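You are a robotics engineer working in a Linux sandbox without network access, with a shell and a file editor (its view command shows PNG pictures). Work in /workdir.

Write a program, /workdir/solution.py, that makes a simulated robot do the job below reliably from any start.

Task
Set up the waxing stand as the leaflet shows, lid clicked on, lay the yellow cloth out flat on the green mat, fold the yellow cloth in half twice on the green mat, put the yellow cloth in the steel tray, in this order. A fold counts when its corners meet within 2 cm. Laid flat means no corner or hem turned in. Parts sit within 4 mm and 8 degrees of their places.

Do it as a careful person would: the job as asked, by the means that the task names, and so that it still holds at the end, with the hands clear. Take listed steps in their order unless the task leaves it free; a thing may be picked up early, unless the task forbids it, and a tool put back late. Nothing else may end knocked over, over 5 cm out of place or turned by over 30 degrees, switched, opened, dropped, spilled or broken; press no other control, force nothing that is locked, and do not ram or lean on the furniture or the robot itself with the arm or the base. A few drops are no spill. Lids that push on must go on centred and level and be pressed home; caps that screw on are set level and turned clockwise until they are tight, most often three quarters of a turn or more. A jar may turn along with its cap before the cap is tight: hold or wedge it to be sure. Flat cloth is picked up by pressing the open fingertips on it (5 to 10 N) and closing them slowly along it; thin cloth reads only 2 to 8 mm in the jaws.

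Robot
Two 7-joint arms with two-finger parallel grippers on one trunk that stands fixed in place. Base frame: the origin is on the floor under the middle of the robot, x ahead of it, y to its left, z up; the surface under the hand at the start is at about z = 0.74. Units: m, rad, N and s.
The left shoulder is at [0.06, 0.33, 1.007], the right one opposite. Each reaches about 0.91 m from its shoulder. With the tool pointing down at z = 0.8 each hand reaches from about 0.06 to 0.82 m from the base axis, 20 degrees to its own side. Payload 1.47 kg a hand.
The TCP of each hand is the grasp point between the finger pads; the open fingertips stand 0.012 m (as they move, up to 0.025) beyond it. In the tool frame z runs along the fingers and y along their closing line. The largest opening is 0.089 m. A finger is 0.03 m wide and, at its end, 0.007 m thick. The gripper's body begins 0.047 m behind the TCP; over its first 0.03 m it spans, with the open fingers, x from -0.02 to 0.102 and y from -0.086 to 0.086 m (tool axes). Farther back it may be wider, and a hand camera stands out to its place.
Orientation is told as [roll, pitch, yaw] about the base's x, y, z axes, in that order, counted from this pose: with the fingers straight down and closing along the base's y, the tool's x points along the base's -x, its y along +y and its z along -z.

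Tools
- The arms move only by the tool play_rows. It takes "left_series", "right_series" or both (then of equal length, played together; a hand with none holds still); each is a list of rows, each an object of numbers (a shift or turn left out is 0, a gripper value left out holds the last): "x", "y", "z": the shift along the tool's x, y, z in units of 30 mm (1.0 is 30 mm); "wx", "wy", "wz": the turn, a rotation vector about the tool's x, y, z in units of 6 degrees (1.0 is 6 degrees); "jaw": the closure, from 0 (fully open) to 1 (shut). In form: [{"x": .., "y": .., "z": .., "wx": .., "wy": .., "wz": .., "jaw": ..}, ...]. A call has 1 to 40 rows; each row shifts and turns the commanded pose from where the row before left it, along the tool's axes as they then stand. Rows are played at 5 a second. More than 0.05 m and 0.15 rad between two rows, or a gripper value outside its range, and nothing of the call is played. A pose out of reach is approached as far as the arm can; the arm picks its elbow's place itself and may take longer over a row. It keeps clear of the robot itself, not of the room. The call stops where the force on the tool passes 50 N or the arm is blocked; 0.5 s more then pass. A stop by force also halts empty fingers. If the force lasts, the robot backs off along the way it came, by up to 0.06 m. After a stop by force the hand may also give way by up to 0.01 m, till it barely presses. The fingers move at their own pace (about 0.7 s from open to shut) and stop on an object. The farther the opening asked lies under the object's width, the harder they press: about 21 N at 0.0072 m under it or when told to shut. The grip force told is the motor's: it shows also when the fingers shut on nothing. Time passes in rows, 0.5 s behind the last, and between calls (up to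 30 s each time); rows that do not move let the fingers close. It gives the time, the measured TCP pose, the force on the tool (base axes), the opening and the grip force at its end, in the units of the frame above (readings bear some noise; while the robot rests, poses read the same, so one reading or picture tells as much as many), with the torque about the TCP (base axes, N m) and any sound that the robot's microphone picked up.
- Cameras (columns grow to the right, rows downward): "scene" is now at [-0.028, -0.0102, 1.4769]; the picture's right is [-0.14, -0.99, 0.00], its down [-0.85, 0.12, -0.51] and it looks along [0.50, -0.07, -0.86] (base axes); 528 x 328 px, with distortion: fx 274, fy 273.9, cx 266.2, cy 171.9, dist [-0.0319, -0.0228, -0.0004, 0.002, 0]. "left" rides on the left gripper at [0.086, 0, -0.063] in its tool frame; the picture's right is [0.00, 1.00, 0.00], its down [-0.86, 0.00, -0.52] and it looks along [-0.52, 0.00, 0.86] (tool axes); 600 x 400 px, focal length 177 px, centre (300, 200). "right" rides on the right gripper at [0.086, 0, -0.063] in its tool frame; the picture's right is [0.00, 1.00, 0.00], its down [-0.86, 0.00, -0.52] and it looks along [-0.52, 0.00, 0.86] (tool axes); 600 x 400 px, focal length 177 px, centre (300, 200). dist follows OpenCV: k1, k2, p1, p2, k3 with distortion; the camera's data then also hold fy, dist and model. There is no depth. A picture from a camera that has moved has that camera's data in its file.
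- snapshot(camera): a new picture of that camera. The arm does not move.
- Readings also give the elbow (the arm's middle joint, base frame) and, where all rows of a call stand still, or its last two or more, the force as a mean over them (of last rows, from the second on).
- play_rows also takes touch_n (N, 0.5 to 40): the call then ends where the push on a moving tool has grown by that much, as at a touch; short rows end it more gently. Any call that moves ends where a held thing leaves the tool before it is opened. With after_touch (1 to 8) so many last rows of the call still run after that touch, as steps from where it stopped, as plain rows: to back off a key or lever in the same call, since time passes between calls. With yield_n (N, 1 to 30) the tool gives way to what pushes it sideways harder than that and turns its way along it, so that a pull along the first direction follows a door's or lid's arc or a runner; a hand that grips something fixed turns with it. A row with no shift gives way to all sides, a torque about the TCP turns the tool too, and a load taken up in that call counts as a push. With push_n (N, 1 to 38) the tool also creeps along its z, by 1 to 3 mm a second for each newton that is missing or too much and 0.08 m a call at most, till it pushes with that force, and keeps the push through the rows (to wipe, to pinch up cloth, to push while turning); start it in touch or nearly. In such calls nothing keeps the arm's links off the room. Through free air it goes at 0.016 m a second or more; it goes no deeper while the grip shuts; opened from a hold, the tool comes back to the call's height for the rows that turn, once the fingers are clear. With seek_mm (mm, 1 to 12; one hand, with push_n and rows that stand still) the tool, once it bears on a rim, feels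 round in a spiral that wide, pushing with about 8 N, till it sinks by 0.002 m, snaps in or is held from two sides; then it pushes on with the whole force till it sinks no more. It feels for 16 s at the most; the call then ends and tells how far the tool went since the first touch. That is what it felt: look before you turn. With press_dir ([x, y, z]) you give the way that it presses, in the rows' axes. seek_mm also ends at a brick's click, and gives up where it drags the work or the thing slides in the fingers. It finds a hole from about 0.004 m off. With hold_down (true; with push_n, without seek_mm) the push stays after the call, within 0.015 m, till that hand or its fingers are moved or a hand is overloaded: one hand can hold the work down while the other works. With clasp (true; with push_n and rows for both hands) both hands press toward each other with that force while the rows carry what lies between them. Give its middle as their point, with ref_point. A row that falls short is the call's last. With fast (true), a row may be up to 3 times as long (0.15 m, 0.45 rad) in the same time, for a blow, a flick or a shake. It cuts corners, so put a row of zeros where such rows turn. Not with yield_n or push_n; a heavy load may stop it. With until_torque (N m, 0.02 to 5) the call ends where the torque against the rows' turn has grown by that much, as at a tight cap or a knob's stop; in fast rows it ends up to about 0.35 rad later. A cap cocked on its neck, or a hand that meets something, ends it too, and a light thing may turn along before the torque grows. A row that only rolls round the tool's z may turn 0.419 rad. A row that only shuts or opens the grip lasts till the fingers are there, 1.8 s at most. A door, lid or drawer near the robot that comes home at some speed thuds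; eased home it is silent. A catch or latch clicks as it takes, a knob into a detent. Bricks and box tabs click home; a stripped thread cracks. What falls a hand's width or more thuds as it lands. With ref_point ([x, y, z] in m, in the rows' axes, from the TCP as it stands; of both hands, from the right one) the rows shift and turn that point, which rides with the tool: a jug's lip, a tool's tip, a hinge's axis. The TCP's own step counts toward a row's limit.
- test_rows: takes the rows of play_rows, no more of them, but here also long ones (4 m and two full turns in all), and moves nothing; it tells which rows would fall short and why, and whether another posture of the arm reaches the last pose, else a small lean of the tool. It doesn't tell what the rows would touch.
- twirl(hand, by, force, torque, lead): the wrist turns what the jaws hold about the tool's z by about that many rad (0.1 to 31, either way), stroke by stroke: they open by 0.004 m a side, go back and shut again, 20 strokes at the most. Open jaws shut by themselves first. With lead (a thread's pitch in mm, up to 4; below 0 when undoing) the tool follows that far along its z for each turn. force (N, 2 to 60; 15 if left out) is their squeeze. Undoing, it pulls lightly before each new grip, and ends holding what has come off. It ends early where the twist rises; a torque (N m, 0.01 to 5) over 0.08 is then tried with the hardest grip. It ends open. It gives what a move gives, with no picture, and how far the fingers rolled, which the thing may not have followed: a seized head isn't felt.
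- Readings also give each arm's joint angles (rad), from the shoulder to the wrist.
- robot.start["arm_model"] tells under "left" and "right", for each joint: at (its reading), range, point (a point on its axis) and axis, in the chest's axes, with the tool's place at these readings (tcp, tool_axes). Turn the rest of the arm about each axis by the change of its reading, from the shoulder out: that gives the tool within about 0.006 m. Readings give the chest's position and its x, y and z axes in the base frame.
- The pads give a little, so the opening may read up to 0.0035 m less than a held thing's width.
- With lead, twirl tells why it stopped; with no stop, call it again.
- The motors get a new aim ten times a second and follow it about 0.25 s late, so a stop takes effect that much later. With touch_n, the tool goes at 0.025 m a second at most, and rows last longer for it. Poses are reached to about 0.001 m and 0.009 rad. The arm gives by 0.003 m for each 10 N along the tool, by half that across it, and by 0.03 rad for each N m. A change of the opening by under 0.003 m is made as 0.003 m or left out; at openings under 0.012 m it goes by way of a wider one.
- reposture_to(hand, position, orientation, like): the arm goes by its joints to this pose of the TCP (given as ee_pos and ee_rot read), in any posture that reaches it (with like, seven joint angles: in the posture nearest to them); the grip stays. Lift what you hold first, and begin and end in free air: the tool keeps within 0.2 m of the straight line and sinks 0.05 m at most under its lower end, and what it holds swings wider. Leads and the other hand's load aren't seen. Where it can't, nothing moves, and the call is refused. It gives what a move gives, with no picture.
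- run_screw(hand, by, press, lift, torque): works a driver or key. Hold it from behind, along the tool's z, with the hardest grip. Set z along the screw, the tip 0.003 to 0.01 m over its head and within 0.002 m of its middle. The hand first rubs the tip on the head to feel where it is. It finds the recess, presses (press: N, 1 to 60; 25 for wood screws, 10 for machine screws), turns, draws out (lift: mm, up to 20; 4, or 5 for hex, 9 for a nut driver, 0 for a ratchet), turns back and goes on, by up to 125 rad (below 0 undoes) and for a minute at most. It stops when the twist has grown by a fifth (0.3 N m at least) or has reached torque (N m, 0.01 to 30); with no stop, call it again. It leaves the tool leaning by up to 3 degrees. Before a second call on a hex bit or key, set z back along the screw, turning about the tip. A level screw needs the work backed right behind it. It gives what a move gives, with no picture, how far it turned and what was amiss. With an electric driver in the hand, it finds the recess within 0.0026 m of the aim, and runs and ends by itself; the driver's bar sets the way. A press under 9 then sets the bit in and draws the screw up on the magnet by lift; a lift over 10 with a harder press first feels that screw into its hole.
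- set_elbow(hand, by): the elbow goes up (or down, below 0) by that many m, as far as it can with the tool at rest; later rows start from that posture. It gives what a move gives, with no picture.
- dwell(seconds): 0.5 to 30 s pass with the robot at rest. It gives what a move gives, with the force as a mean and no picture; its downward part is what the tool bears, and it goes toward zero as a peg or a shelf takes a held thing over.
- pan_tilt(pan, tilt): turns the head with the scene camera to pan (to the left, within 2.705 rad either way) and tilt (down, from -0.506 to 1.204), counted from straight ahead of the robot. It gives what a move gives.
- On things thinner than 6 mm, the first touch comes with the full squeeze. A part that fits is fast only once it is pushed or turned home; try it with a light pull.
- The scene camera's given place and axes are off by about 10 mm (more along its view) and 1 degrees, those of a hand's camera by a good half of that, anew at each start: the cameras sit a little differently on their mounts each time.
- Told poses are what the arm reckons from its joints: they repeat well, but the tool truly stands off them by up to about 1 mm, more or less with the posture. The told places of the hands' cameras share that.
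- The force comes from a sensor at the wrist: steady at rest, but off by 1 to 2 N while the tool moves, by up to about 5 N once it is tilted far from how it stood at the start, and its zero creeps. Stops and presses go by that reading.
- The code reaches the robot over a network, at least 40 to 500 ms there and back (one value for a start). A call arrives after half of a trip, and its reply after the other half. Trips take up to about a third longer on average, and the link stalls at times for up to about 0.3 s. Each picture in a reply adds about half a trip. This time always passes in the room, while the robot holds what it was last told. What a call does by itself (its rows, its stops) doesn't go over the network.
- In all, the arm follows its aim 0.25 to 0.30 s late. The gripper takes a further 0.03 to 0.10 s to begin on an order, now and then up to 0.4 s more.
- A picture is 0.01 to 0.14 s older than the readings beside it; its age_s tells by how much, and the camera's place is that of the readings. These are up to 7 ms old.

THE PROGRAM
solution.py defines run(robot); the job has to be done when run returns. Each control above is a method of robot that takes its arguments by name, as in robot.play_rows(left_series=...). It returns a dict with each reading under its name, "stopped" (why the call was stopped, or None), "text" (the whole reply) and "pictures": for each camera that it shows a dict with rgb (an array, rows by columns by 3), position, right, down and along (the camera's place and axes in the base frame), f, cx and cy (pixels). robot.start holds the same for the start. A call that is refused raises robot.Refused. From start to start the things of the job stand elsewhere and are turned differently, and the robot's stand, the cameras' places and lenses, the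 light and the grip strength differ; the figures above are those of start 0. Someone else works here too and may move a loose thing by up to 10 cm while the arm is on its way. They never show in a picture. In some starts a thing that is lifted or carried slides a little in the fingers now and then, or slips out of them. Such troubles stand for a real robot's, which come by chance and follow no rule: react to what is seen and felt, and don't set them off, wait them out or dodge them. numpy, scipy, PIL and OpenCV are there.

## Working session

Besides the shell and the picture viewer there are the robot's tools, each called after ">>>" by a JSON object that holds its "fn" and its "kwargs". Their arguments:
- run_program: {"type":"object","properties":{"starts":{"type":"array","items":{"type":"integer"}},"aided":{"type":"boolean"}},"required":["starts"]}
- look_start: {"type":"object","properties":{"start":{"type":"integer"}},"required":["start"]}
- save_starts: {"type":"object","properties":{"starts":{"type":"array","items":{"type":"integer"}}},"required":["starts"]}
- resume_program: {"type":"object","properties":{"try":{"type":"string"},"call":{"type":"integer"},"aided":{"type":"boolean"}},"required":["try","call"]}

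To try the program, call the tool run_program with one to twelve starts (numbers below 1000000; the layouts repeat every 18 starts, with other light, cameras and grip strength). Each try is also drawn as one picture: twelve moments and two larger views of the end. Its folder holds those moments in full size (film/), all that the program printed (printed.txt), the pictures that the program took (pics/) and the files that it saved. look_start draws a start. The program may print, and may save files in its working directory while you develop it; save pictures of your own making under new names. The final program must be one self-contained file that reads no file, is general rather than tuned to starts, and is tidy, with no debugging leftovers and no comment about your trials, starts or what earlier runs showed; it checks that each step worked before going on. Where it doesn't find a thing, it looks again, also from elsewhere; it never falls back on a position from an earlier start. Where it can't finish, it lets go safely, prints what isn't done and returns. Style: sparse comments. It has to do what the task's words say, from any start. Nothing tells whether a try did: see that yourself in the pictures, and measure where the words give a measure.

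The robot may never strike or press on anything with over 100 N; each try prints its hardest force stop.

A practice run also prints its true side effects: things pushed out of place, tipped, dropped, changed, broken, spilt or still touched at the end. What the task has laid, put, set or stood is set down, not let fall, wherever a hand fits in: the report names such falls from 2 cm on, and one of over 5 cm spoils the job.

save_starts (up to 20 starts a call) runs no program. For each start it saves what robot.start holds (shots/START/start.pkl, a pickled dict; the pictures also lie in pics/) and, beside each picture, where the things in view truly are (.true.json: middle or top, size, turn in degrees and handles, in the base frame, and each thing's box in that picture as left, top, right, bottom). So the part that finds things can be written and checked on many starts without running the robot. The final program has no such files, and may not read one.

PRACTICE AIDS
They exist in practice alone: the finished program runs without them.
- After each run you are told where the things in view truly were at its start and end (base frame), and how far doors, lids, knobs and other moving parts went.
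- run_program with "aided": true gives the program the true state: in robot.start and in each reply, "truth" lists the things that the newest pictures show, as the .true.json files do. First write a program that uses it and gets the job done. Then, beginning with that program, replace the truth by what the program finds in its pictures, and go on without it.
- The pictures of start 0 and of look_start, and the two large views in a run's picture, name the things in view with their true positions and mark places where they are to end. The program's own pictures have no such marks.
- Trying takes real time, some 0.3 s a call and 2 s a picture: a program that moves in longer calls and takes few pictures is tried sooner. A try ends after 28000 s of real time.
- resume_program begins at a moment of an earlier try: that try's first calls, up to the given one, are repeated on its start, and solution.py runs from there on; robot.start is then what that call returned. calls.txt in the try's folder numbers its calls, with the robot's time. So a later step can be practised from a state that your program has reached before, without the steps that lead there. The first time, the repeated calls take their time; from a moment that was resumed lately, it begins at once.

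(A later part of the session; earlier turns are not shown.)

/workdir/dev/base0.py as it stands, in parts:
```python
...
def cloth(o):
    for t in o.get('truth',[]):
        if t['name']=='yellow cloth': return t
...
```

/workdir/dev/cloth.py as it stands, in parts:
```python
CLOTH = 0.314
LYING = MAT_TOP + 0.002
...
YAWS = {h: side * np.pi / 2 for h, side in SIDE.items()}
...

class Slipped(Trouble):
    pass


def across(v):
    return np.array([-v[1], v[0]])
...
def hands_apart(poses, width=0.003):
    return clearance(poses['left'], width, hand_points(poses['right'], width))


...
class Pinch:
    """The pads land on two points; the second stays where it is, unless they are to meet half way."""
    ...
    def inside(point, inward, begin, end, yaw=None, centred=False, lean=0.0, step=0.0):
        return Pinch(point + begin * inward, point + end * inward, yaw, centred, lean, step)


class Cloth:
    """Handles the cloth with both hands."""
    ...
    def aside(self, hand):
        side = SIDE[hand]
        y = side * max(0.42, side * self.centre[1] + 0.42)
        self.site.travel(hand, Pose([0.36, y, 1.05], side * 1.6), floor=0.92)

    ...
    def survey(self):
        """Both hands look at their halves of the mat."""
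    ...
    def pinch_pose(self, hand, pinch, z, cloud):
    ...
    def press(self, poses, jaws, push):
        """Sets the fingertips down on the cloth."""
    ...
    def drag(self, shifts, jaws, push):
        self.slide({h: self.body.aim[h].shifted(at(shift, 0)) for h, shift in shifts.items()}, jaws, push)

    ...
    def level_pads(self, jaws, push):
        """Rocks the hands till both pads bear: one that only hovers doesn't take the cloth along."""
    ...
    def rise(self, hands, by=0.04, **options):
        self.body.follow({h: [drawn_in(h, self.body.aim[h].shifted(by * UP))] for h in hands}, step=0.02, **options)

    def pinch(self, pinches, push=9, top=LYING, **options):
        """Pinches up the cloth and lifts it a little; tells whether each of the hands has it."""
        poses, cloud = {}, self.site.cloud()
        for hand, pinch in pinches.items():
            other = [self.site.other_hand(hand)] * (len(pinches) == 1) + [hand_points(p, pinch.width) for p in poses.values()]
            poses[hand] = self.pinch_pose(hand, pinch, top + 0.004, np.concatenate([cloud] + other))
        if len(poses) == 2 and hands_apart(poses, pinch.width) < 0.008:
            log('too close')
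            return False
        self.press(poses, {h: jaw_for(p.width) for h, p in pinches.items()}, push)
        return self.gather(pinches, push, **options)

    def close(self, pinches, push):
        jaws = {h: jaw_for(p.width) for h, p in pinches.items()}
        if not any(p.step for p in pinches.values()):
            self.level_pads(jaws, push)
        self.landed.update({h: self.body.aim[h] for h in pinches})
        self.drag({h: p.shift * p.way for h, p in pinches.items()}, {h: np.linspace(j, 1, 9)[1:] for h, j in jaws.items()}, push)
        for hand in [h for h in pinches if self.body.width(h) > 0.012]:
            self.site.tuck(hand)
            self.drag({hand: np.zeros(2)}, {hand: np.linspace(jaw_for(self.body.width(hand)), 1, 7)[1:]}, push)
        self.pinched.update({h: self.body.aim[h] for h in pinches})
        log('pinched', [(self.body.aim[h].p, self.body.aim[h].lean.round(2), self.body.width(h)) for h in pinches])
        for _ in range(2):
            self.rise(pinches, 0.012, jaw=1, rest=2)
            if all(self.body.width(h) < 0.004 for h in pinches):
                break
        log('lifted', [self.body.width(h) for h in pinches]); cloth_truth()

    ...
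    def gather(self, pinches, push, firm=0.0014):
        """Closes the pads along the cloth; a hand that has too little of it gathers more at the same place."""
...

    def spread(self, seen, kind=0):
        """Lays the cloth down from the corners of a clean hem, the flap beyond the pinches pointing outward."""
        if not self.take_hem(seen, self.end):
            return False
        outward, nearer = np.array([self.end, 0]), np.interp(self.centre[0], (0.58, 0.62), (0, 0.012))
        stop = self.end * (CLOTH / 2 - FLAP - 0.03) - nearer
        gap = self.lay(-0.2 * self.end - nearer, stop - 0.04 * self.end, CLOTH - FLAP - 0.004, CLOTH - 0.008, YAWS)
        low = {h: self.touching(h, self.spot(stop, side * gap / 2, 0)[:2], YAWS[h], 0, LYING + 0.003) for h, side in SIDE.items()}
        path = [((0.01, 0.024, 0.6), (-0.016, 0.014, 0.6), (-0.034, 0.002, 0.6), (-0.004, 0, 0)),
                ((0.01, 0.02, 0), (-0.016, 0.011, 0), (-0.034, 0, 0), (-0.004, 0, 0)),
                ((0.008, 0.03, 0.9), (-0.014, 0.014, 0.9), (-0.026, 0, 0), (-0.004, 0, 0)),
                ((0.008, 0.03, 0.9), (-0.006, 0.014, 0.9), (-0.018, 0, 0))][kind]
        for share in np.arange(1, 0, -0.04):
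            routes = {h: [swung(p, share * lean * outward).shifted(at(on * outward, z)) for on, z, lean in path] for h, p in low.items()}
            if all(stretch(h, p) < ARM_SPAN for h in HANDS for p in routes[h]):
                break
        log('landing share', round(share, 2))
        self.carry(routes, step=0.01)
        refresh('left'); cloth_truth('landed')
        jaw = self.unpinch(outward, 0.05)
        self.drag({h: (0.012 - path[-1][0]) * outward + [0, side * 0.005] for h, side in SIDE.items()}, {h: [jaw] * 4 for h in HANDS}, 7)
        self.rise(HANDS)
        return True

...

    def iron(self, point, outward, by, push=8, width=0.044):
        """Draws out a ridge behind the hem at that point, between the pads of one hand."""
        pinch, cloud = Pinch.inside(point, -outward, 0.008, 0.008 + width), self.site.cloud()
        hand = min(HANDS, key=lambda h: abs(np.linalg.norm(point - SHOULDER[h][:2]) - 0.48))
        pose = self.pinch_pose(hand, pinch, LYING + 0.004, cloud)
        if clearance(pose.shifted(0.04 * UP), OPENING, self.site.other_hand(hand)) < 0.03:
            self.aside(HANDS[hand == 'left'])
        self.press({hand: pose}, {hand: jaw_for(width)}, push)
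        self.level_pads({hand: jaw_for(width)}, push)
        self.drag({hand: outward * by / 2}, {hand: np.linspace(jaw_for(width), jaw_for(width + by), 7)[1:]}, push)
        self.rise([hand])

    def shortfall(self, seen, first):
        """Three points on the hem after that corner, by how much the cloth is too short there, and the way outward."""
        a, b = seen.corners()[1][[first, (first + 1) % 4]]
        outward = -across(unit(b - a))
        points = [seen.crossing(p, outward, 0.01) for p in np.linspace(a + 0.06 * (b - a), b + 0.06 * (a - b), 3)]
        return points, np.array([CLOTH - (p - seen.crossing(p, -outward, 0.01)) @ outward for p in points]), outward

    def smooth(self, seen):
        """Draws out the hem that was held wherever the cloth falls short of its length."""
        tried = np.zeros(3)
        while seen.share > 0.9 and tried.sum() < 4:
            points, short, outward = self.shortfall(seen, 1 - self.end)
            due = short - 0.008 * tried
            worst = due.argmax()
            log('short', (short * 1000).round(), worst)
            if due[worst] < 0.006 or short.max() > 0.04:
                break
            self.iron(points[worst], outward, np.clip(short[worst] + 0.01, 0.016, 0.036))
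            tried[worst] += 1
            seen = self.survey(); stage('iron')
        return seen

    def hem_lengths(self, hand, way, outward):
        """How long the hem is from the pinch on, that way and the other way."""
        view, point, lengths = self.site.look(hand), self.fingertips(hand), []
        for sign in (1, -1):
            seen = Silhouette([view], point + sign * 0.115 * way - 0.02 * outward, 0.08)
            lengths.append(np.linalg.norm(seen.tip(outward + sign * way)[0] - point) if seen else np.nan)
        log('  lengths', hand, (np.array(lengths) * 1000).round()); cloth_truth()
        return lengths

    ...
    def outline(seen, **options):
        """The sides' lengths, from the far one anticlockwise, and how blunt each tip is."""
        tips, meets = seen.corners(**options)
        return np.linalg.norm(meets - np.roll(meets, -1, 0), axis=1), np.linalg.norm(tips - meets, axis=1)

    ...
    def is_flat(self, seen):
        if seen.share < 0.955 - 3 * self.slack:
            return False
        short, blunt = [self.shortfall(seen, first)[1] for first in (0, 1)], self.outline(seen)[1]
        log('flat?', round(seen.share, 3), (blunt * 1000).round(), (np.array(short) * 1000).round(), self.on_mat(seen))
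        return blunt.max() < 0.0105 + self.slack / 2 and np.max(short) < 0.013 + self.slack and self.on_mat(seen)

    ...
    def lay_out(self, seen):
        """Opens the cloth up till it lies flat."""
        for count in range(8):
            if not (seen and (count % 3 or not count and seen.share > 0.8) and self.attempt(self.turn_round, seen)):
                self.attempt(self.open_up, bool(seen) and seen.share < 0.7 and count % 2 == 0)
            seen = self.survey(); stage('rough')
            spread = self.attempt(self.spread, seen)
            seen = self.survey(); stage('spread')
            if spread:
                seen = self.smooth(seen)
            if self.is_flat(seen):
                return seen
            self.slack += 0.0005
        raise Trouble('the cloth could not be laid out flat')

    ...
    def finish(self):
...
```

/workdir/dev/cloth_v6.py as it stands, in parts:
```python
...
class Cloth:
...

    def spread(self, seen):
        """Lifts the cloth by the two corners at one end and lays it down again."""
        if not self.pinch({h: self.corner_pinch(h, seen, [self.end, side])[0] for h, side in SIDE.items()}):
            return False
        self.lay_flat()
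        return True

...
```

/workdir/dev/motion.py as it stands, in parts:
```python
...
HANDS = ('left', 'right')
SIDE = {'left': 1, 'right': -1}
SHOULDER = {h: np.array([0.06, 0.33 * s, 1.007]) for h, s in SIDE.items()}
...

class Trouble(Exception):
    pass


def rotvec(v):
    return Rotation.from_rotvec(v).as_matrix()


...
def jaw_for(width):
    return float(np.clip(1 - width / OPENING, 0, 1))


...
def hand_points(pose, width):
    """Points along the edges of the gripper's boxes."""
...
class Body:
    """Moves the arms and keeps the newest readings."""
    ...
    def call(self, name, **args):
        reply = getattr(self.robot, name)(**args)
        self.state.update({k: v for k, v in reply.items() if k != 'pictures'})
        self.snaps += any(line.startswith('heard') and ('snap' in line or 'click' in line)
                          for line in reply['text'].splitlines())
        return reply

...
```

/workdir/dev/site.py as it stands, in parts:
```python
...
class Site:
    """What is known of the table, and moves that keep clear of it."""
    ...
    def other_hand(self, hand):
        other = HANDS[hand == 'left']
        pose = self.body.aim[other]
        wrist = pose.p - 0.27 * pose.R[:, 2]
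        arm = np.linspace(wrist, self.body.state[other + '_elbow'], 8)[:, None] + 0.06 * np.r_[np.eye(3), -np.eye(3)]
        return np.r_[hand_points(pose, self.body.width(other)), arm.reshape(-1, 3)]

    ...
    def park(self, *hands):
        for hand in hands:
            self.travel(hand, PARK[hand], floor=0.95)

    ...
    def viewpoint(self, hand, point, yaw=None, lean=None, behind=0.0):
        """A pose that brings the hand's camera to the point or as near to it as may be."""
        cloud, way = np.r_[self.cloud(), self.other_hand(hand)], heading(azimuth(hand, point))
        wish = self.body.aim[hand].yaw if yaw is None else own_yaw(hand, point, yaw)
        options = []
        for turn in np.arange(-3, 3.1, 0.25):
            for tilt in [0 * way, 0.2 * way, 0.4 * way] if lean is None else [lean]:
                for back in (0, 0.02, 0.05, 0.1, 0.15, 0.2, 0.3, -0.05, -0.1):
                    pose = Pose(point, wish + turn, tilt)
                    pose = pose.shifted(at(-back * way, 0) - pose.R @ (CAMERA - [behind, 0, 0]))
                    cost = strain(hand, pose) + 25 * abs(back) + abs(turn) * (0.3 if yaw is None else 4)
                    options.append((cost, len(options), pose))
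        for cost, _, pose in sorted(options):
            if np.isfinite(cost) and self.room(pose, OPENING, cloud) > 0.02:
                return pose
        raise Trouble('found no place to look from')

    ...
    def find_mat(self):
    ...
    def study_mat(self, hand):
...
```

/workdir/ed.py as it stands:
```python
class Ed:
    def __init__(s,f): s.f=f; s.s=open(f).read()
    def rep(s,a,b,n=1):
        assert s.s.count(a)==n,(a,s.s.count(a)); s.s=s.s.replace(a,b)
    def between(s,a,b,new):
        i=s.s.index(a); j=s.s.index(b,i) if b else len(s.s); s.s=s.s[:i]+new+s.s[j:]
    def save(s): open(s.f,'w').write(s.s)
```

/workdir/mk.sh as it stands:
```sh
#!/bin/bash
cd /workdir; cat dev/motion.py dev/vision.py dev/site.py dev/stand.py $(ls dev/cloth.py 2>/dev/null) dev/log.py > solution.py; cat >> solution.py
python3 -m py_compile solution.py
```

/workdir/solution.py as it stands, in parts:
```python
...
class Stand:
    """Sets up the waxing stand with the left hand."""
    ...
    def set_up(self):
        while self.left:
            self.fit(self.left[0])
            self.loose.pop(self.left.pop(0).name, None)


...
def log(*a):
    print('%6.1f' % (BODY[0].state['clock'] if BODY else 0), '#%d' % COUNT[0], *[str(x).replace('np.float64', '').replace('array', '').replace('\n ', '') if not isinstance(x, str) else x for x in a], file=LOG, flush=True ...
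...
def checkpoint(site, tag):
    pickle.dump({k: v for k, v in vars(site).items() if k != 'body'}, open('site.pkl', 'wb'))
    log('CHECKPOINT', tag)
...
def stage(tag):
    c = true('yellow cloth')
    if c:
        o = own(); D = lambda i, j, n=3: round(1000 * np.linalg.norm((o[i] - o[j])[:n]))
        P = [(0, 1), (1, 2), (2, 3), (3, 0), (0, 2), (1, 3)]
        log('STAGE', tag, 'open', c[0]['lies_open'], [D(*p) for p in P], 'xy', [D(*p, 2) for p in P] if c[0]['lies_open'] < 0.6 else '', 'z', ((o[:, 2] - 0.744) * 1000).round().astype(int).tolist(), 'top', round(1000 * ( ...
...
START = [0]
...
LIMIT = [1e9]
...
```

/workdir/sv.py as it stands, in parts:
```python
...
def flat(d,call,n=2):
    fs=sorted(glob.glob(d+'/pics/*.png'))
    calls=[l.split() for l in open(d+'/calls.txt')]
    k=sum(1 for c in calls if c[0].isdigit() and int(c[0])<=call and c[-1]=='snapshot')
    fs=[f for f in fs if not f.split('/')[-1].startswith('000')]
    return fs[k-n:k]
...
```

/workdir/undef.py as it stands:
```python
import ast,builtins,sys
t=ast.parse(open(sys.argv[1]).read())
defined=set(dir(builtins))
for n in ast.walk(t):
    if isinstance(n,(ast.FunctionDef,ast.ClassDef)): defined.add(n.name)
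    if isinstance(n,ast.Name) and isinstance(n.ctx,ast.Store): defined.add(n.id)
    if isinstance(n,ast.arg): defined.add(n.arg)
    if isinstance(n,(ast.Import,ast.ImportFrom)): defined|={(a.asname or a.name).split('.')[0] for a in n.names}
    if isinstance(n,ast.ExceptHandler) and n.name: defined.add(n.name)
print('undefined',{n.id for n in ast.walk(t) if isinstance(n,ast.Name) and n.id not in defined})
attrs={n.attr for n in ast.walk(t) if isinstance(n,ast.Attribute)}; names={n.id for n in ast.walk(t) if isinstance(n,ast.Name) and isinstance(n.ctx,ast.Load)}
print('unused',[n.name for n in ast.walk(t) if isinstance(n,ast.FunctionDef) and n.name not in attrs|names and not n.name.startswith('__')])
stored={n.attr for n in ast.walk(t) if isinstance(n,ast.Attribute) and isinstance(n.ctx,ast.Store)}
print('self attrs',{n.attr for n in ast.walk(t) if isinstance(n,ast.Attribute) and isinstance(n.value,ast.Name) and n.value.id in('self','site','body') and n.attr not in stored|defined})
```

```bash
cd /workdir; python3 sp.py 111 2>&1 | head -50; python3 sp.py 110 2>&1 | head -30
```

```text
12 0.93 111_start5 #88 gap 0.295 [-0.2 0.1 2.3] flapz [28.0, 28.0] hem hang 318 landed 320 0.761 0.85 w [21, 35]
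15 0.86 111_start2 #125 gap 0.306 [-0.2 -0.1 1.0] flapz [40.0, 44.0] hem hang 305 landed 311 0.775 0.72 w [20, 85]
15 0.93 111_start17 #111 gap 0.295 [-0.2 0.1 1.2] flapz [40.0, 44.0] hem hang 313 landed 316 0.76 0.82 w [20, 20]
15 0.94 111_start11 #110 gap 0.301 [0.0 0.3 0.2 1.2] flapz [27.0, 41.0] hem hang 316 landed 317 0.761 0.85 w [39, 31]
16 0.95 111_start0 #171 gap 0.3 [-0.2 0.4 4.9] flapz [26.0, 36.0] hem hang 318 landed 317 0.762 0.84 w [21, 21]
18 0.82 111_start17 #142 gap 0.306 [-0.2 -0.1 1.2] flapz [45.0, 41.0] hem hang 317 landed 310 0.765 0.78 w [88, 92]
19 0.86 111_start15 #89 gap 0.297 [0.2 0.4 3.0] flapz [30.0, 26.0] hem hang 314 landed 312 0.765 0.79 w [20, 75]
19 0.89 111_start2 #90 gap 0.301 [0.2 0.1 1.0 3.2] flapz [27.0, 40.0] hem hang 316 landed 317 0.762 0.81 w [48, 20]
20 0.89 111_start1 #107 gap 0.296 [0.2 0.2 2.2] flapz [28.0, 40.0] hem hang 315 landed 317 0.761 0.81 w [21, 21]
22 0.81 111_start10 #119 gap 0.299 [0.0 0.6 3.2] flapz [23.0, 38.0] hem hang 315 landed 314 0.768 0.7 w [64, 88]
22 0.86 111_start11 #139 gap 0.301 [0.1 1.0 2.7] flapz [28.0, 46.0] hem hang 313 landed 309 0.765 0.75 w [23, 73]
22 0.92 111_start10 #89 gap 0.296 [0.0 0.5 3.4] flapz [23.0, 27.0] hem hang 316 landed 316 0.763 0.8 w [20, 20]
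22 0.92 111_start9 #111 gap 0.299 [0.2 0.2 3.6] flapz [26.0, 25.0] hem hang 320 landed 315 0.758 0.79 w [56, 20]
23 0.88 111_start5 #120 gap 0.3 [0.0 0.2 3.0] flapz [31.0, 26.0] hem hang 317 landed 316 0.766 0.78 w [53, 84]
24 0.75 111_start10 #147 gap 0.294 [0.0 0.0 1.5] flapz [35.0, 74.0] hem hang 309 landed 308 0.773 0.68 w [68, 20]
24 0.83 111_start8 #164 gap 0.296 [0.2 0.2 3.1] flapz [26.0, 26.0] hem hang 320 landed 317 0.766 0.8 w [21, 21]
24 0.84 111_start1 #168 gap 0.296 [-0.0 -0.0 1.6] flapz [46.0, 59.0] hem hang 317 landed 317 0.781 0.73 w [44, 44]
25 0.82 111_start8 #203 gap 0.298 [0.2 0.7 2.6] flapz [25.0, 39.0] hem hang 314 landed 309 0.766 0.77 w [27, 48]
25 0.87 111_start1 #139 gap 0.301 [0.1 0.0 2.5] flapz [36.0, 50.0] hem hang 316 landed 317 0.77 0.78 w [63, 63]
26 0.84 111_start17 #185 gap 0.306 [-0.1 -0.1 0.4 0.7] flapz [45.0, 42.0] hem hang 311 landed 301 0.772 0.75 w [72]
26 0.85 111_start15 #121 gap 0.297 [-0.1 0.1 1.2] flapz [37.0, 55.0] hem hang 307 landed 313 0.771 0.73 w [60, 20]
26 0.86 111_start11 #170 gap 0.301 [0.1 0.4 3.0] flapz [43.0, 50.0] hem hang 311 landed 315 0.77 0.76 w [91, 39]
27 0.89 111_start9 #145 gap 0.306 [0.4 0.4 1.2] flapz [36.0, 39.0] hem hang 317 landed 316 0.77 0.74 w [56, 95]
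28 0.83 111_start5 #155 gap 0.294 [0.2 0.4 2.0] flapz [30.0, 59.0] hem hang 302 landed 299 0.769 0.73 w [21, 46]
29 0.79 111_start15 #154 gap 0.301 [-0.4 -0.4 0.0 1.5] flapz [49.0, 84.0] hem hang 303 landed 306 0.774 0.73 w [20, 67]
29 0.86 111_start9 #184 gap 0.306 [-0.1 0.1 0.8] flapz [40.0, 39.0] hem hang 315 landed 313 0.775 0.74 w [64, 59]
32 0.77 111_start2 #162 gap 0.297 [0.1 0.5 2.8] flapz [51.0, 55.0] hem hang 310 landed 306 0.764 0.75 w [20, 20]
34 0.83 111_start0 #206 gap 0.301 [0.2 0.6 2.9] flapz [36.0, 35.0] hem hang 317 landed 314 0.772 0.77 w [101, 48]
10 0.98 110_start5 #89 gap 0.288 [0.2 0.1 1.8] flapz [28.0, 29.0] hem hang 319 landed 318 0.76 0.86 w [32, 21]
11 0.97 110_start17 #112 gap 0.294 [0.6 0.5 0.3] flapz [27.0, 43.0] hem hang 306 landed 317 0.763 0.84 w [20, 68]
12 0.96 110_start1 #120 gap 0.294 [0.0 0.4 0.1] flapz [28.0, 40.0] hem hang 312 landed 315 0.76 0.85 w [32, 57]
12 0.96 110_start10 #91 gap 0.294 [0.2 0.1 0.2] flapz [26.0, 15.0] hem hang 302 landed 317 0.761 0.85 w [20, 24]
12 0.97 110_start1 #194 gap 0.294 [0.1 0.2] flapz [28.0, 40.0] hem hang 312 landed 318 0.76 0.85 w [53, 36]
12 0.97 110_start17 #191 gap 0.294 [0.0 -0.1] flapz [40.0, 44.0] hem hang 302 landed 315 0.757 0.84 w [60, 64]
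12 0.97 110_start8 #210 gap 0.294 [0.3 0.2 0.6] flapz [27.0, 27.0] hem hang 319 landed 320 0.761 0.85 w [21, 36]
13 0.96 110_start2 #88 gap 0.294 [-0.1 0.1 -0.0] flapz [33.0, 29.0] hem hang 314 landed 319 0.761 0.87 w [40, 44]
14 0.96 110_start3 #92 gap 0.294 [0.3 0.2] flapz [27.0, 28.0] hem hang 314 landed 316 0.761 0.85 w [20, 20]
16 0.94 110_start17 #278 gap 0.294 [0.2 0.2] flapz [28.0, 43.0] hem hang 303 landed 306 0.762 0.84 w [20, 56]
20 0.97 110_start9 #105 gap 0.294 [0.0 0.1] flapz [25.0, 23.0] hem hang 316 landed 314 0.761 0.87 w [67, 20]
21 0.9 110_start7 #275 gap 0.294 [0.2 0.0 0.4] flapz [37.0, 36.0] hem hang 294 landed 297 0.763 0.8 w [40, 21]
21 0.92 110_start11 #188 gap 0.294 [0.4 0.4] flapz [27.0, 37.0] hem hang 306 landed 312 0.766 0.86 w [47, 21]
21 0.93 110_start11 #89 gap 0.294 [-0.1 0.5] flapz [27.0, 38.0] hem hang 308 landed 314 0.763 0.85 w [39, 31]
22 0.91 110_start15 #180 gap 0.294 [0.1 0.0] flapz [25.0, 42.0] hem hang 308 landed 315 0.762 0.85 w [20, 53]
22 0.92 110_start15 #97 gap 0.294 [0.2 0.1] flapz [23.0, 38.0] hem hang 307 landed 312 0.761 0.85 w [20, 35]
22 0.93 110_start0 #200 gap 0.294 [0.1 0.4] flapz [25.0, 37.0] hem hang 315 landed 315 0.762 0.85 w [27, 36]
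23 0.93 110_start15 #272 gap 0.294 [0.1 -0.2] flapz [26.0, 41.0] hem hang 309 landed 315 0.762 0.85 w [20, 20]
24 0.92 110_start0 #112 gap 0.294 [0.1 0.4] flapz [25.0, 38.0] hem hang 317 landed 316 0.762 0.85 w [44, 21]
24 0.94 110_start8 #106 gap 0.288 [0.0 0.0 1.5] flapz [26.0, 28.0] hem hang 309 landed 302 0.759 0.85 w [21, 32]
```

```bash
cd /workdir; cp dev/cloth.py dev/cloth_v11.py; cat > e1.py <<'EOF'
from ed import Ed
e=Ed('dev/cloth.py')
e.rep('''class Slipped(Trouble):
    pass


''','')
e.s=e.s.replace('Slipped','Mishap')
e.between('    def pinch(self, pinches','    def close(self','''    def land(self, pinches, push, top=LYING):
        """Sets the open pads down; tells whether there is room for both hands."""
        poses, cloud = {}, self.site.cloud()
        for hand, pinch in pinches.items():
            other = [self.site.other_hand(hand)] * (len(pinches) == 1) + [hand_points(p, pinch.width) for p in poses.values()]
            poses[hand] = self.pinch_pose(hand, pinch, top + 0.004, np.concatenate([cloud] + other))
        if len(poses) == 2 and hands_apart(poses, pinch.width) < 0.008:
            log('too close')
            return False
        self.press(poses, {h: jaw_for(p.width) for h, p in pinches.items()}, push)
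        return True

    def pinch(self, pinches, push=9, top=LYING, **options):
        """Pinches up the cloth and lifts it a little; tells whether each of the hands has it."""
        return self.land(pinches, push, top) and self.gather(pinches, push, **options)

''')
e.rep("    def spread(self, seen, kind=0):","    def spread(self, seen):")
e.rep('''                ((0.01, 0.02, 0), (-0.016, 0.011, 0), (-0.034, 0, 0), (-0.004, 0, 0)),
                ((0.008, 0.03, 0.9), (-0.014, 0.014, 0.9), (-0.026, 0, 0), (-0.004, 0, 0)),
                ((0.008, 0.03, 0.9), (-0.006, 0.014, 0.9), (-0.018, 0, 0))][kind]''','''                ((0.008, 0.036, 0.9), (-0.004, 0.014, 0.9), (-0.004, 0, 0)),
                ((0.008, 0.03, 0.9), (-0.006, 0.014, 0.9), (-0.018, 0, 0))][START[0] % 3]''')
e.between('    def iron(self','    def shortfall','''    def iron(self, points, outward, by, apart=0.0, push=8, width=0.044):
        """Draws out the ridge behind the hem at these points, between the pads of each hand; two hands also pull apart."""
        if not self.land({h: Pinch.inside(p, -outward, 0.008, 0.008 + width, YAWS[h]) for h, p in points.items()}, push):
            return False
        self.level_pads({h: jaw_for(width) for h in points}, push)
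        jaws = np.pad(np.linspace(jaw_for(width), jaw_for(width + by), 7)[1:], (0, 3), 'edge')
        self.drag({h: outward * by / 2 + [0, SIDE[h] * apart] for h in points}, {h: jaws for h in points}, push)
        self.rise(points)
        return True

''')
e.between('    def smooth(self','    def hem_lengths','''    def smooth(self, seen):
        """Draws out the hem that was held, at its corners and in its middle, till the cloth has its full length."""
        tried = np.zeros(2)
        while seen.share > 0.88 and tried.sum() < 4:
            points, short, outward = self.shortfall(seen, 1 - self.end)
            bent = CLOTH - self.outline(seen)[0][1 - self.end]
            lacks = np.array([max(short[0], short[2], bent + 0.002), short[1]])
            due = lacks - 0.006 * tried + [0.01 * (tried.sum() == 0), 0]
            log('short', (short * 1000).round(), 'bent', round(bent * 1000), due.argmax())
            if due.max() < 0.005 or lacks.max() < 0.005 or short.max() > 0.045:
                break
            by = np.clip(lacks[due.argmax()] + 0.012, 0.02, 0.04)
            if due.argmax():
                hand = min(HANDS, key=lambda h: abs(np.linalg.norm(points[1] - SHOULDER[h][:2]) - 0.48))
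                self.aside(HANDS[hand == 'left'])
                self.iron({hand: points[1]}, outward, by)
            else:
                self.iron(dict(zip(HANDS, points[::-2 * self.end])), outward, by, np.clip(bent / 2 + 0.004, 0.003, 0.012))
            tried[due.argmax()] += 1
            seen = self.survey(); stage('iron')
        return seen

''')
e.rep('''        """Opens the cloth up till it lies flat."""
        for count in range(8):
''','''        """Opens the cloth up till it lies flat."""
        if seen and self.is_flat(seen):
            return seen
        for count in range(8):
''')
e.save()
m=Ed('dev/motion.py')
m.rep('''class Trouble(Exception):
    pass
''','''class Trouble(Exception):
    """The job can't go on."""


class Mishap(Trouble):
    """A step went wrong, but may be tried again."""
''')
m.rep('''        reply = getattr(self.robot, name)(**args)
''','''        try:
            reply = getattr(self.robot, name)(**args)
        except self.robot.Refused as refusal:
            raise Mishap(f'{name} was refused: {refusal}') from refusal
''')
m.save()
s=Ed('dev/site.py'); s.rep("raise Trouble('found no place","raise Mishap('found no place"); s.save()
EOF
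python3 e1.py
cat > dev/run_all.py <<'EOF'
@guarded
def run(robot):
    import os
    START[0]=int(os.getcwd().split('start')[1]); LIMIT[0]=850
    b=Body(robot);site=Site(b)
    site.find_mat()
    st=Stand(site);st.survey(site.study_mat('left'))
    st.set_up(); site.park('left')
    site.study_mat('right'); site.park('right'); checkpoint(site,'assembled'); log('STAGE assembled',round(b.state['clock']),'kind',START[0]%3)
    Cloth(site).finish(); log('STAGE DONE',round(b.state['clock']))
EOF
./mk.sh < dev/run_all.py; python3 undef.py solution.py
```

```text
undefined set()
unused ['variant', 'verbose', 'calibrated', 'on_level']
self attrs set()
```

>>> {"fn": "run_program", "kwargs": {"starts": [108,109,110,111,112,116,117,118,119,121,123,125], "aided": true}}

```text
start 108: the program ran to its end; ended at 973 s after 542 calls; force stops 0; side effects: none; picture: runs/112_start108/film.png
truly, at the start (base frame, m): wax pot middle [0.537, 0.386, 0.769], turned -16.0 degrees; felt dauber middle [0.383, 0.382, 0.777], turned -5.0 degrees; billet rest middle [0.43, 0.245, 0.767], turned 23.0 degrees; billet rest middle [0.6, 0.287, 0.767], turned -104.0 degrees; sample billet middle [0.55, 0.465, 0.752], turned 175.0 degrees; pot lid middle [0.51, 0.237, 0.748], turned -161.0 degrees; yellow cloth middle [0.429, -0.445, 0.763], its own corners [[0.423, -0.402, 0.745], [0.339, -0.497, 0.774], [0.42, -0.467, 0.774], [0.565, -0.412, 0.741]], 28% lying open; green mat top [0.435, -0.055, 0.743], turned -90.0 degrees; wax tray top [0.403, -0.431, 0.744], turned -117.0 degrees; steel tray middle [0.403, -0.431, 0.752], turned -117.0 degrees
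truly, at the end (base frame, m): wax pot middle [0.321, 0.365, 0.777], turned -15.0 degrees; felt dauber middle [0.321, 0.364, 0.811], turned -35.0 degrees; billet rest middle [0.32, 0.275, 0.775], turned 90.0 degrees; billet rest middle [0.32, 0.184, 0.775], turned -90.0 degrees; sample billet middle [0.32, 0.228, 0.8], turned -90.0 degrees; pot lid middle [0.321, 0.365, 0.806], turned 171.0 degrees; yellow cloth middle [0.445, -0.057, 0.745], its own corners [[0.306, 0.107, 0.744], [0.286, -0.202, 0.744], [0.579, -0.219, 0.744], [0.585, 0.087, 0.744]], 89% lying open; green mat top [0.435, -0.055, 0.743], turned -90.0 degrees; wax tray top [0.403, -0.431, 0.744], turned -117.0 degrees; steel tray middle [0.403, -0.431, 0.752], turned -117.0 degrees; leaflet middle [0.789, 0.153, 0.873], turned -90.0 degrees

start 109: the program ran to its end; ended at 960 s after 442 calls; force stops 0; side effects: none; picture: runs/112_start109/film.png
truly, at the start (base frame, m): wax pot middle [0.611, 0.297, 0.769], turned 100.0 degrees; felt dauber middle [0.787, 0.364, 0.777], turned -57.0 degrees; billet rest middle [0.67, 0.366, 0.767], turned 3.0 degrees; billet rest middle [0.548, 0.354, 0.767], turned 21.0 degrees; sample billet middle [0.752, 0.532, 0.752], turned 158.0 degrees; pot lid middle [0.632, 0.469, 0.748], turned 85.0 degrees; yellow cloth middle [0.579, -0.31, 0.763], its own corners [[0.543, -0.287, 0.745], [0.561, -0.412, 0.774], [0.59, -0.331, 0.774], [0.642, -0.185, 0.741]], 28% lying open; green mat top [0.585, 0.045, 0.743], turned -90.0 degrees; steel tray middle [0.551, -0.322, 0.752], turned -67.0 degrees
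truly, at the end (base frame, m): wax pot middle [0.47, 0.466, 0.777], turned 123.0 degrees; felt dauber middle [0.47, 0.466, 0.811], turned -58.0 degrees; billet rest middle [0.471, 0.285, 0.775], turned 90.0 degrees; billet rest middle [0.471, 0.376, 0.775], turned 90.0 degrees; sample billet middle [0.471, 0.331, 0.8], turned -90.0 degrees; pot lid middle [0.47, 0.466, 0.806], turned 81.0 degrees; yellow cloth middle [0.613, 0.036, 0.745], its own corners [[0.474, -0.133, 0.748], [0.458, 0.18, 0.75], [0.694, 0.203, 0.744], [0.683, -0.108, 0.754]], 85% lying open; green mat top [0.585, 0.045, 0.743], turned -90.0 degrees; wax tray top [0.551, -0.322, 0.744], turned -67.0 degrees; steel tray middle [0.551, -0.322, 0.752], turned -67.0 degrees; leaflet middle [0.961, 0.299, 0.873], turned -91.0 degrees

start 110: the program ran to its end; ended at 1031 s after 468 calls; force stops 0; side effects: none; picture: runs/112_start110/film.png
truly, at the start (base frame, m): wax pot middle [0.701, 0.365, 0.769], turned 83.0 degrees; felt dauber middle [0.529, 0.352, 0.777], turned 49.0 degrees; billet rest middle [0.607, 0.37, 0.767], turned 159.0 degrees; billet rest middle [0.496, 0.576, 0.767], turned -34.0 degrees; sample billet middle [0.61, 0.521, 0.752], turned -78.0 degrees; pot lid middle [0.716, 0.48, 0.748], turned 97.0 degrees; yellow cloth middle [0.589, -0.305, 0.763], its own corners [[0.555, -0.279, 0.745], [0.562, -0.406, 0.774], [0.598, -0.327, 0.775], [0.662, -0.186, 0.741]], 28% lying open; green mat top [0.535, 0.045, 0.743], turned -90.0 degrees; steel tray middle [0.56, -0.314, 0.752], turned -72.0 degrees
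truly, at the end (base frame, m): wax pot middle [0.419, 0.466, 0.777], turned 91.0 degrees; felt dauber middle [0.42, 0.466, 0.811], turned 48.0 degrees; billet rest middle [0.42, 0.375, 0.775], turned 90.0 degrees; billet rest middle [0.419, 0.285, 0.775], turned -90.0 degrees; sample billet middle [0.419, 0.33, 0.8], turned -90.0 degrees; pot lid middle [0.419, 0.466, 0.806], turned -112.0 degrees; yellow cloth middle [0.563, 0.033, 0.745], its own corners [[0.681, 0.194, 0.762], [0.401, 0.17, 0.744], [0.424, -0.135, 0.744], [0.626, -0.1, 0.745]], 84% lying open; green mat top [0.535, 0.045, 0.743], turned -90.0 degrees; wax tray top [0.56, -0.314, 0.744], turned -72.0 degrees; steel tray middle [0.56, -0.314, 0.752], turned -72.0 degrees; leaflet middle [0.874, 0.447, 0.873], turned -88.0 degrees

start 111: the program ran to its end; ended at 242 s after 116 calls; force stops 0; side effects: none; picture: runs/112_start111/film.png
truly, at the start (base frame, m): wax pot middle [0.668, 0.324, 0.769], turned -151.0 degrees; felt dauber middle [0.482, 0.424, 0.777], turned -149.0 degrees; billet rest middle [0.518, 0.512, 0.767], turned -102.0 degrees; billet rest middle [0.57, 0.411, 0.767], turned -175.0 degrees; sample billet middle [0.655, 0.567, 0.752], turned -101.0 degrees; pot lid middle [0.642, 0.42, 0.748], turned -179.0 degrees; yellow cloth middle [0.484, -0.259, 0.763], its own corners [[0.457, -0.226, 0.745], [0.436, -0.351, 0.774], [0.489, -0.282, 0.774], [0.582, -0.158, 0.741]], 28% lying open; green mat top [0.485, 0.095, 0.743], turned -90.0 degrees; wax tray top [0.454, -0.261, 0.744], turned -84.0 degrees; steel tray middle [0.454, -0.261, 0.752], turned -84.0 degrees; leaflet middle [0.832, 0.356, 0.873], turned -86.0 degrees
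truly, at the end (base frame, m): wax pot middle [0.469, 0.613, 0.766], turned 136.0 degrees; felt dauber middle [0.369, 0.517, 0.785], turned -155.0 degrees; billet rest middle [0.518, 0.512, 0.767], turned -102.0 degrees; billet rest middle [0.57, 0.411, 0.767], turned -175.0 degrees; sample billet middle [0.655, 0.567, 0.752], turned -101.0 degrees; pot lid middle [0.487, 0.636, 0.767], turned -30.0 degrees; yellow cloth middle [0.484, -0.259, 0.763], its own corners [[0.457, -0.226, 0.745], [0.436, -0.351, 0.774], [0.489, -0.282, 0.774], [0.582, -0.158, 0.741]], 28% lying open; green mat top [0.485, 0.095, 0.743], turned -90.0 degrees; wax tray top [0.454, -0.261, 0.744], turned -84.0 degrees; steel tray middle [0.454, -0.261, 0.752], turned -84.0 degrees; leaflet middle [0.832, 0.356, 0.873], turned -86.0 degrees

start 112: the program ran to its end; ended at 954 s after 448 calls; force stops 0; side effects: none; picture: runs/112_start112/film.png
truly, at the start (base frame, m): wax pot middle [0.55, 0.23, 0.769], turned -114.0 degrees; felt dauber middle [0.403, 0.469, 0.777], turned 83.0 degrees; billet rest middle [0.614, 0.436, 0.767], turned 129.0 degrees; billet rest middle [0.428, 0.322, 0.767], turned 110.0 degrees; sample billet middle [0.57, 0.336, 0.752], turned -4.0 degrees; pot lid middle [0.431, 0.243, 0.748], turned -30.0 degrees; yellow cloth middle [0.407, -0.399, 0.763], its own corners [[0.386, -0.362, 0.745], [0.343, -0.481, 0.774], [0.407, -0.423, 0.774], [0.521, -0.317, 0.741]], 28% lying open; green mat top [0.435, -0.055, 0.743], turned -90.0 degrees; wax tray top [0.377, -0.396, 0.744], turned -95.0 degrees; leaflet middle [0.807, 0.193, 0.873], turned -91.0 degrees; steel tray middle [0.377, -0.396, 0.752], turned -95.0 degrees
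truly, at the end (base frame, m): wax pot middle [0.321, 0.365, 0.777], turned -113.0 degrees; felt dauber middle [0.321, 0.363, 0.811], turned 86.0 degrees; billet rest middle [0.321, 0.184, 0.775], turned 90.0 degrees; billet rest middle [0.321, 0.274, 0.775], turned 90.0 degrees; sample billet middle [0.322, 0.228, 0.8], turned 90.0 degrees; pot lid middle [0.321, 0.365, 0.806], turned -15.0 degrees; yellow cloth middle [0.408, -0.06, 0.746], its own corners [[0.566, 0.089, 0.744], [0.282, 0.078, 0.788], [0.338, -0.2, 0.751], [0.541, -0.227, 0.744]], 82% lying open; green mat top [0.435, -0.055, 0.743], turned -90.0 degrees; wax tray top [0.377, -0.396, 0.744], turned -95.0 degrees; steel tray middle [0.377, -0.396, 0.752], turned -95.0 degrees; leaflet middle [0.807, 0.193, 0.873], turned -91.0 degrees

start 116: the program ran to its end; ended at 964 s after 521 calls; force stops 0; side effects: none; picture: runs/112_start116/film.png
truly, at the start (base frame, m): wax pot middle [0.471, 0.232, 0.769], turned -89.0 degrees; felt dauber middle [0.387, 0.569, 0.777], turned -8.0 degrees; billet rest middle [0.611, 0.266, 0.767], turned -148.0 degrees; billet rest middle [0.477, 0.403, 0.767], turned 87.0 degrees; sample billet middle [0.57, 0.505, 0.752], turned 125.0 degrees; pot lid middle [0.507, 0.325, 0.748], turned -149.0 degrees; yellow cloth middle [0.564, -0.359, 0.763], its own corners [[0.53, -0.333, 0.745], [0.536, -0.46, 0.774], [0.573, -0.382, 0.775], [0.639, -0.241, 0.741]], 28% lying open; green mat top [0.485, -0.005, 0.743], turned -90.0 degrees; wax tray top [0.535, -0.368, 0.744], turned -72.0 degrees; steel tray middle [0.535, -0.368, 0.752], turned -72.0 degrees
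truly, at the end (base frame, m): wax pot middle [0.37, 0.414, 0.777], turned -83.0 degrees; felt dauber middle [0.37, 0.415, 0.811], turned -8.0 degrees; billet rest middle [0.37, 0.234, 0.775], turned -90.0 degrees; billet rest middle [0.369, 0.325, 0.775], turned 90.0 degrees; sample billet middle [0.37, 0.28, 0.8], turned 90.0 degrees; pot lid middle [0.37, 0.414, 0.806], turned -119.0 degrees; yellow cloth middle [0.468, -0.013, 0.745], its own corners [[0.321, -0.175, 0.744], [0.622, -0.169, 0.744], [0.622, 0.146, 0.744], [0.313, 0.138, 0.752]], 98% lying open; green mat top [0.485, -0.005, 0.743], turned -90.0 degrees; wax tray top [0.535, -0.368, 0.744], turned -72.0 degrees; steel tray middle [0.535, -0.368, 0.752], turned -72.0 degrees; leaflet middle [0.845, 0.336, 0.873], turned -94.0 degrees

start 117: the program ran to its end; ended at 721 s after 392 calls; force stops 0; side effects: none; picture: runs/112_start117/film.png
truly, at the start (base frame, m): wax pot middle [0.485, 0.148, 0.769], turned -152.0 degrees; felt dauber middle [0.293, 0.392, 0.777], turned 164.0 degrees; billet rest middle [0.425, 0.244, 0.767], turned 126.0 degrees; billet rest middle [0.558, 0.216, 0.767], turned 167.0 degrees; sample billet middle [0.392, 0.393, 0.752], turned 78.0 degrees; pot lid middle [0.371, 0.15, 0.748], turned 165.0 degrees; yellow cloth middle [0.448, -0.466, 0.763], its own corners [[0.429, -0.427, 0.745], [0.38, -0.544, 0.774], [0.447, -0.489, 0.774], [0.566, -0.39, 0.741]], 28% lying open; green mat top [0.385, -0.105, 0.743], turned -90.0 degrees; wax tray top [0.419, -0.461, 0.744], turned -98.0 degrees; steel tray middle [0.419, -0.461, 0.752], turned -98.0 degrees; leaflet middle [0.729, 0.173, 0.873], turned -80.0 degrees
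truly, at the end (base frame, m): wax pot middle [0.271, 0.316, 0.777], turned -143.0 degrees; felt dauber middle [0.27, 0.314, 0.811], turned 163.0 degrees; billet rest middle [0.27, 0.134, 0.775], turned 90.0 degrees; billet rest middle [0.27, 0.225, 0.775], turned -90.0 degrees; sample billet middle [0.27, 0.179, 0.8], turned -90.0 degrees; pot lid middle [0.271, 0.316, 0.806], turned 74.0 degrees; yellow cloth middle [0.415, -0.465, 0.747], its own corners [[0.351, -0.376, 0.753], [0.346, -0.396, 0.751], [0.356, -0.382, 0.745], [0.354, -0.376, 0.745]], 27% lying open; green mat top [0.385, -0.105, 0.743], turned -90.0 degrees; wax tray top [0.419, -0.461, 0.744], turned -98.0 degrees; steel tray middle [0.419, -0.461, 0.752], turned -98.0 degrees

start 118: the program ran to its end; ended at 962 s after 490 calls; force stops 0; side effects: none; picture: runs/112_start118/film.png
truly, at the start (base frame, m): wax pot middle [0.689, 0.415, 0.769], turned -100.0 degrees; felt dauber middle [0.52, 0.531, 0.777], turned 131.0 degrees; billet rest middle [0.529, 0.301, 0.767], turned -112.0 degrees; billet rest middle [0.659, 0.318, 0.767], turned -106.0 degrees; sample billet middle [0.657, 0.25, 0.752], turned 3.0 degrees; pot lid middle [0.588, 0.406, 0.748], turned 67.0 degrees; yellow cloth middle [0.496, -0.368, 0.763], its own corners [[0.472, -0.333, 0.745], [0.438, -0.454, 0.774], [0.498, -0.392, 0.774], [0.604, -0.28, 0.741]], 28% lying open; green mat top [0.535, -0.005, 0.743], turned -90.0 degrees; wax tray top [0.466, -0.368, 0.744], turned -91.0 degrees; steel tray middle [0.466, -0.368, 0.752], turned -91.0 degrees
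truly, at the end (base frame, m): wax pot middle [0.419, 0.415, 0.777], turned -103.0 degrees; felt dauber middle [0.42, 0.414, 0.811], turned 131.0 degrees; billet rest middle [0.419, 0.325, 0.775], turned -90.0 degrees; billet rest middle [0.419, 0.235, 0.775], turned -90.0 degrees; sample billet middle [0.419, 0.279, 0.8], turned 90.0 degrees; pot lid middle [0.419, 0.415, 0.806], turned 67.0 degrees; yellow cloth middle [0.573, -0.014, 0.745], its own corners [[0.632, -0.162, 0.748], [0.638, 0.142, 0.747], [0.431, 0.14, 0.748], [0.432, -0.173, 0.746]], 79% lying open; green mat top [0.535, -0.005, 0.743], turned -90.0 degrees; wax tray top [0.466, -0.368, 0.744], turned -91.0 degrees; steel tray middle [0.466, -0.368, 0.752], turned -91.0 degrees; leaflet middle [0.901, 0.297, 0.873], turned -87.0 degrees

start 119: the program ran to its end; ended at 267 s after 145 calls; force stops 0; side effects: none; picture: runs/112_start119/film.png
truly, at the start (base frame, m): wax pot middle [0.614, 0.203, 0.769], turned -5.0 degrees; felt dauber middle [0.618, 0.379, 0.777], turned 164.0 degrees; billet rest middle [0.637, 0.287, 0.767], turned -31.0 degrees; billet rest middle [0.711, 0.268, 0.767], turned 129.0 degrees; sample billet middle [0.748, 0.431, 0.752], turned -36.0 degrees; pot lid middle [0.711, 0.193, 0.748], turned 0.0 degrees; yellow cloth middle [0.639, -0.41, 0.763], its own corners [[0.602, -0.388, 0.745], [0.623, -0.513, 0.774], [0.651, -0.431, 0.774], [0.699, -0.283, 0.741]], 28% lying open; green mat top [0.585, -0.055, 0.743], turned -90.0 degrees; steel tray middle [0.612, -0.422, 0.752], turned -66.0 degrees
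truly, at the end (base frame, m): wax pot middle [0.471, 0.366, 0.777], turned -36.0 degrees; felt dauber middle [0.471, 0.366, 0.811], turned 164.0 degrees; billet rest middle [0.47, 0.275, 0.775], turned 90.0 degrees; billet rest middle [0.557, 0.253, 0.748], turned -170.0 degrees; sample billet middle [0.748, 0.431, 0.752], turned -36.0 degrees; pot lid middle [0.471, 0.366, 0.806], turned 45.0 degrees; yellow cloth middle [0.639, -0.41, 0.763], its own corners [[0.602, -0.388, 0.745], [0.623, -0.513, 0.774], [0.651, -0.431, 0.774], [0.699, -0.283, 0.741]], 28% lying open; green mat top [0.585, -0.055, 0.743], turned -90.0 degrees; leaflet middle [0.943, 0.22, 0.873], turned -93.0 degrees; steel tray middle [0.612, -0.422, 0.752], turned -66.0 degrees

start 121: the program ran to its end; ended at 851 s after 468 calls; force stops 0; side effects: none; picture: runs/112_start121/film.png
truly, at the start (base frame, m): wax pot middle [0.39, 0.065, 0.769], turned 144.0 degrees; felt dauber middle [0.352, 0.239, 0.777], turned 171.0 degrees; billet rest middle [0.474, 0.129, 0.767], turned 16.0 degrees; billet rest middle [0.513, 0.044, 0.767], turned 92.0 degrees; sample billet middle [0.462, 0.292, 0.752], turned -26.0 degrees; pot lid middle [0.39, 0.167, 0.748], turned 93.0 degrees; yellow cloth middle [0.413, -0.596, 0.763], its own corners [[0.402, -0.554, 0.745], [0.33, -0.658, 0.774], [0.407, -0.619, 0.774], [0.544, -0.546, 0.741]], 28% lying open; green mat top [0.385, -0.205, 0.743], turned -90.0 degrees; wax tray top [0.385, -0.585, 0.744], turned -110.0 degrees; steel tray middle [0.385, -0.585, 0.752], turned -110.0 degrees; leaflet middle [0.706, 0.081, 0.873], turned -84.0 degrees
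truly, at the end (base frame, m): wax pot middle [0.271, 0.216, 0.777], turned 97.0 degrees; felt dauber middle [0.27, 0.217, 0.811], turned 171.0 degrees; billet rest middle [0.271, 0.036, 0.775], turned 90.0 degrees; billet rest middle [0.27, 0.125, 0.775], turned 90.0 degrees; sample billet middle [0.27, 0.082, 0.8], turned 90.0 degrees; pot lid middle [0.271, 0.216, 0.806], turned -27.0 degrees; yellow cloth middle [0.41, -0.211, 0.746], its own corners [[0.258, -0.365, 0.744], [0.267, -0.053, 0.744], [0.511, -0.063, 0.744], [0.536, -0.371, 0.744]], 86% lying open; green mat top [0.385, -0.205, 0.743], turned -90.0 degrees; wax tray top [0.385, -0.585, 0.744], turned -110.0 degrees; steel tray middle [0.385, -0.585, 0.752], turned -110.0 degrees; leaflet middle [0.706, 0.081, 0.873], turned -84.0 degrees

start 123: the program ran to its end; ended at 350 s after 186 calls; force stops 0; side effects: none; picture: runs/112_start123/film.png
truly, at the start (base frame, m): wax pot middle [0.618, 0.297, 0.769], turned -79.0 degrees; felt dauber middle [0.806, 0.278, 0.777], turned -155.0 degrees; billet rest middle [0.751, 0.431, 0.767], turned -137.0 degrees; billet rest middle [0.618, 0.213, 0.767], turned -84.0 degrees; sample billet middle [0.627, 0.474, 0.752], turned 157.0 degrees; pot lid middle [0.714, 0.281, 0.748], turned 77.0 degrees; yellow cloth middle [0.678, -0.36, 0.763], its own corners [[0.659, -0.321, 0.745], [0.608, -0.437, 0.774], [0.676, -0.383, 0.774], [0.797, -0.286, 0.741]], 28% lying open; green mat top [0.635, -0.005, 0.743], turned -90.0 degrees; steel tray middle [0.648, -0.355, 0.752], turned -99.0 degrees
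truly, at the end (base frame, m): wax pot middle [0.521, 0.414, 0.777], turned -75.0 degrees; felt dauber middle [0.52, 0.415, 0.811], turned -153.0 degrees; billet rest middle [0.52, 0.325, 0.775], turned -91.0 degrees; billet rest middle [0.53, 0.235, 0.783], turned -91.0 degrees; sample billet middle [0.627, 0.474, 0.752], turned 157.0 degrees; pot lid middle [0.521, 0.414, 0.806], turned 79.0 degrees; yellow cloth middle [0.678, -0.36, 0.763], its own corners [[0.659, -0.321, 0.745], [0.608, -0.437, 0.774], [0.676, -0.383, 0.774], [0.797, -0.286, 0.741]], 28% lying open; green mat top [0.635, -0.005, 0.743], turned -90.0 degrees; leaflet middle [0.982, 0.374, 0.873], turned -94.0 degrees; steel tray middle [0.648, -0.355, 0.752], turned -99.0 degrees

start 125: the program ran to its end; ended at 878 s after 470 calls; force stops 0; side effects: none; picture: runs/112_start125/film.png
truly, at the start (base frame, m): wax pot middle [0.663, 0.2, 0.769], turned -87.0 degrees; felt dauber middle [0.683, 0.424, 0.777], turned 177.0 degrees; billet rest middle [0.796, 0.21, 0.767], turned 28.0 degrees; billet rest middle [0.88, 0.437, 0.767], turned -88.0 degrees; sample billet middle [0.722, 0.504, 0.752], turned 179.0 degrees; pot lid middle [0.678, 0.349, 0.748], turned 13.0 degrees; yellow cloth middle [0.692, -0.397, 0.763], its own corners [[0.659, -0.37, 0.745], [0.662, -0.496, 0.774], [0.7, -0.42, 0.775], [0.769, -0.28, 0.741]], 28% lying open; green mat top [0.685, -0.055, 0.743], turned -90.0 degrees; steel tray middle [0.663, -0.405, 0.752], turned -74.0 degrees
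truly, at the end (base frame, m): wax pot middle [0.571, 0.365, 0.777], turned -78.0 degrees; felt dauber middle [0.571, 0.367, 0.811], turned 174.0 degrees; billet rest middle [0.571, 0.276, 0.775], turned 90.0 degrees; billet rest middle [0.57, 0.185, 0.775], turned -90.0 degrees; sample billet middle [0.571, 0.231, 0.8], turned 90.0 degrees; pot lid middle [0.571, 0.365, 0.806], turned 74.0 degrees; yellow cloth middle [0.646, -0.07, 0.745], its own corners [[0.498, 0.095, 0.744], [0.488, -0.219, 0.744], [0.796, -0.232, 0.744], [0.807, 0.08, 0.744]], 98% lying open; green mat top [0.685, -0.055, 0.743], turned -90.0 degrees; wax tray top [0.663, -0.405, 0.744], turned -74.0 degrees; steel tray middle [0.663, -0.405, 0.752], turned -74.0 degrees
```

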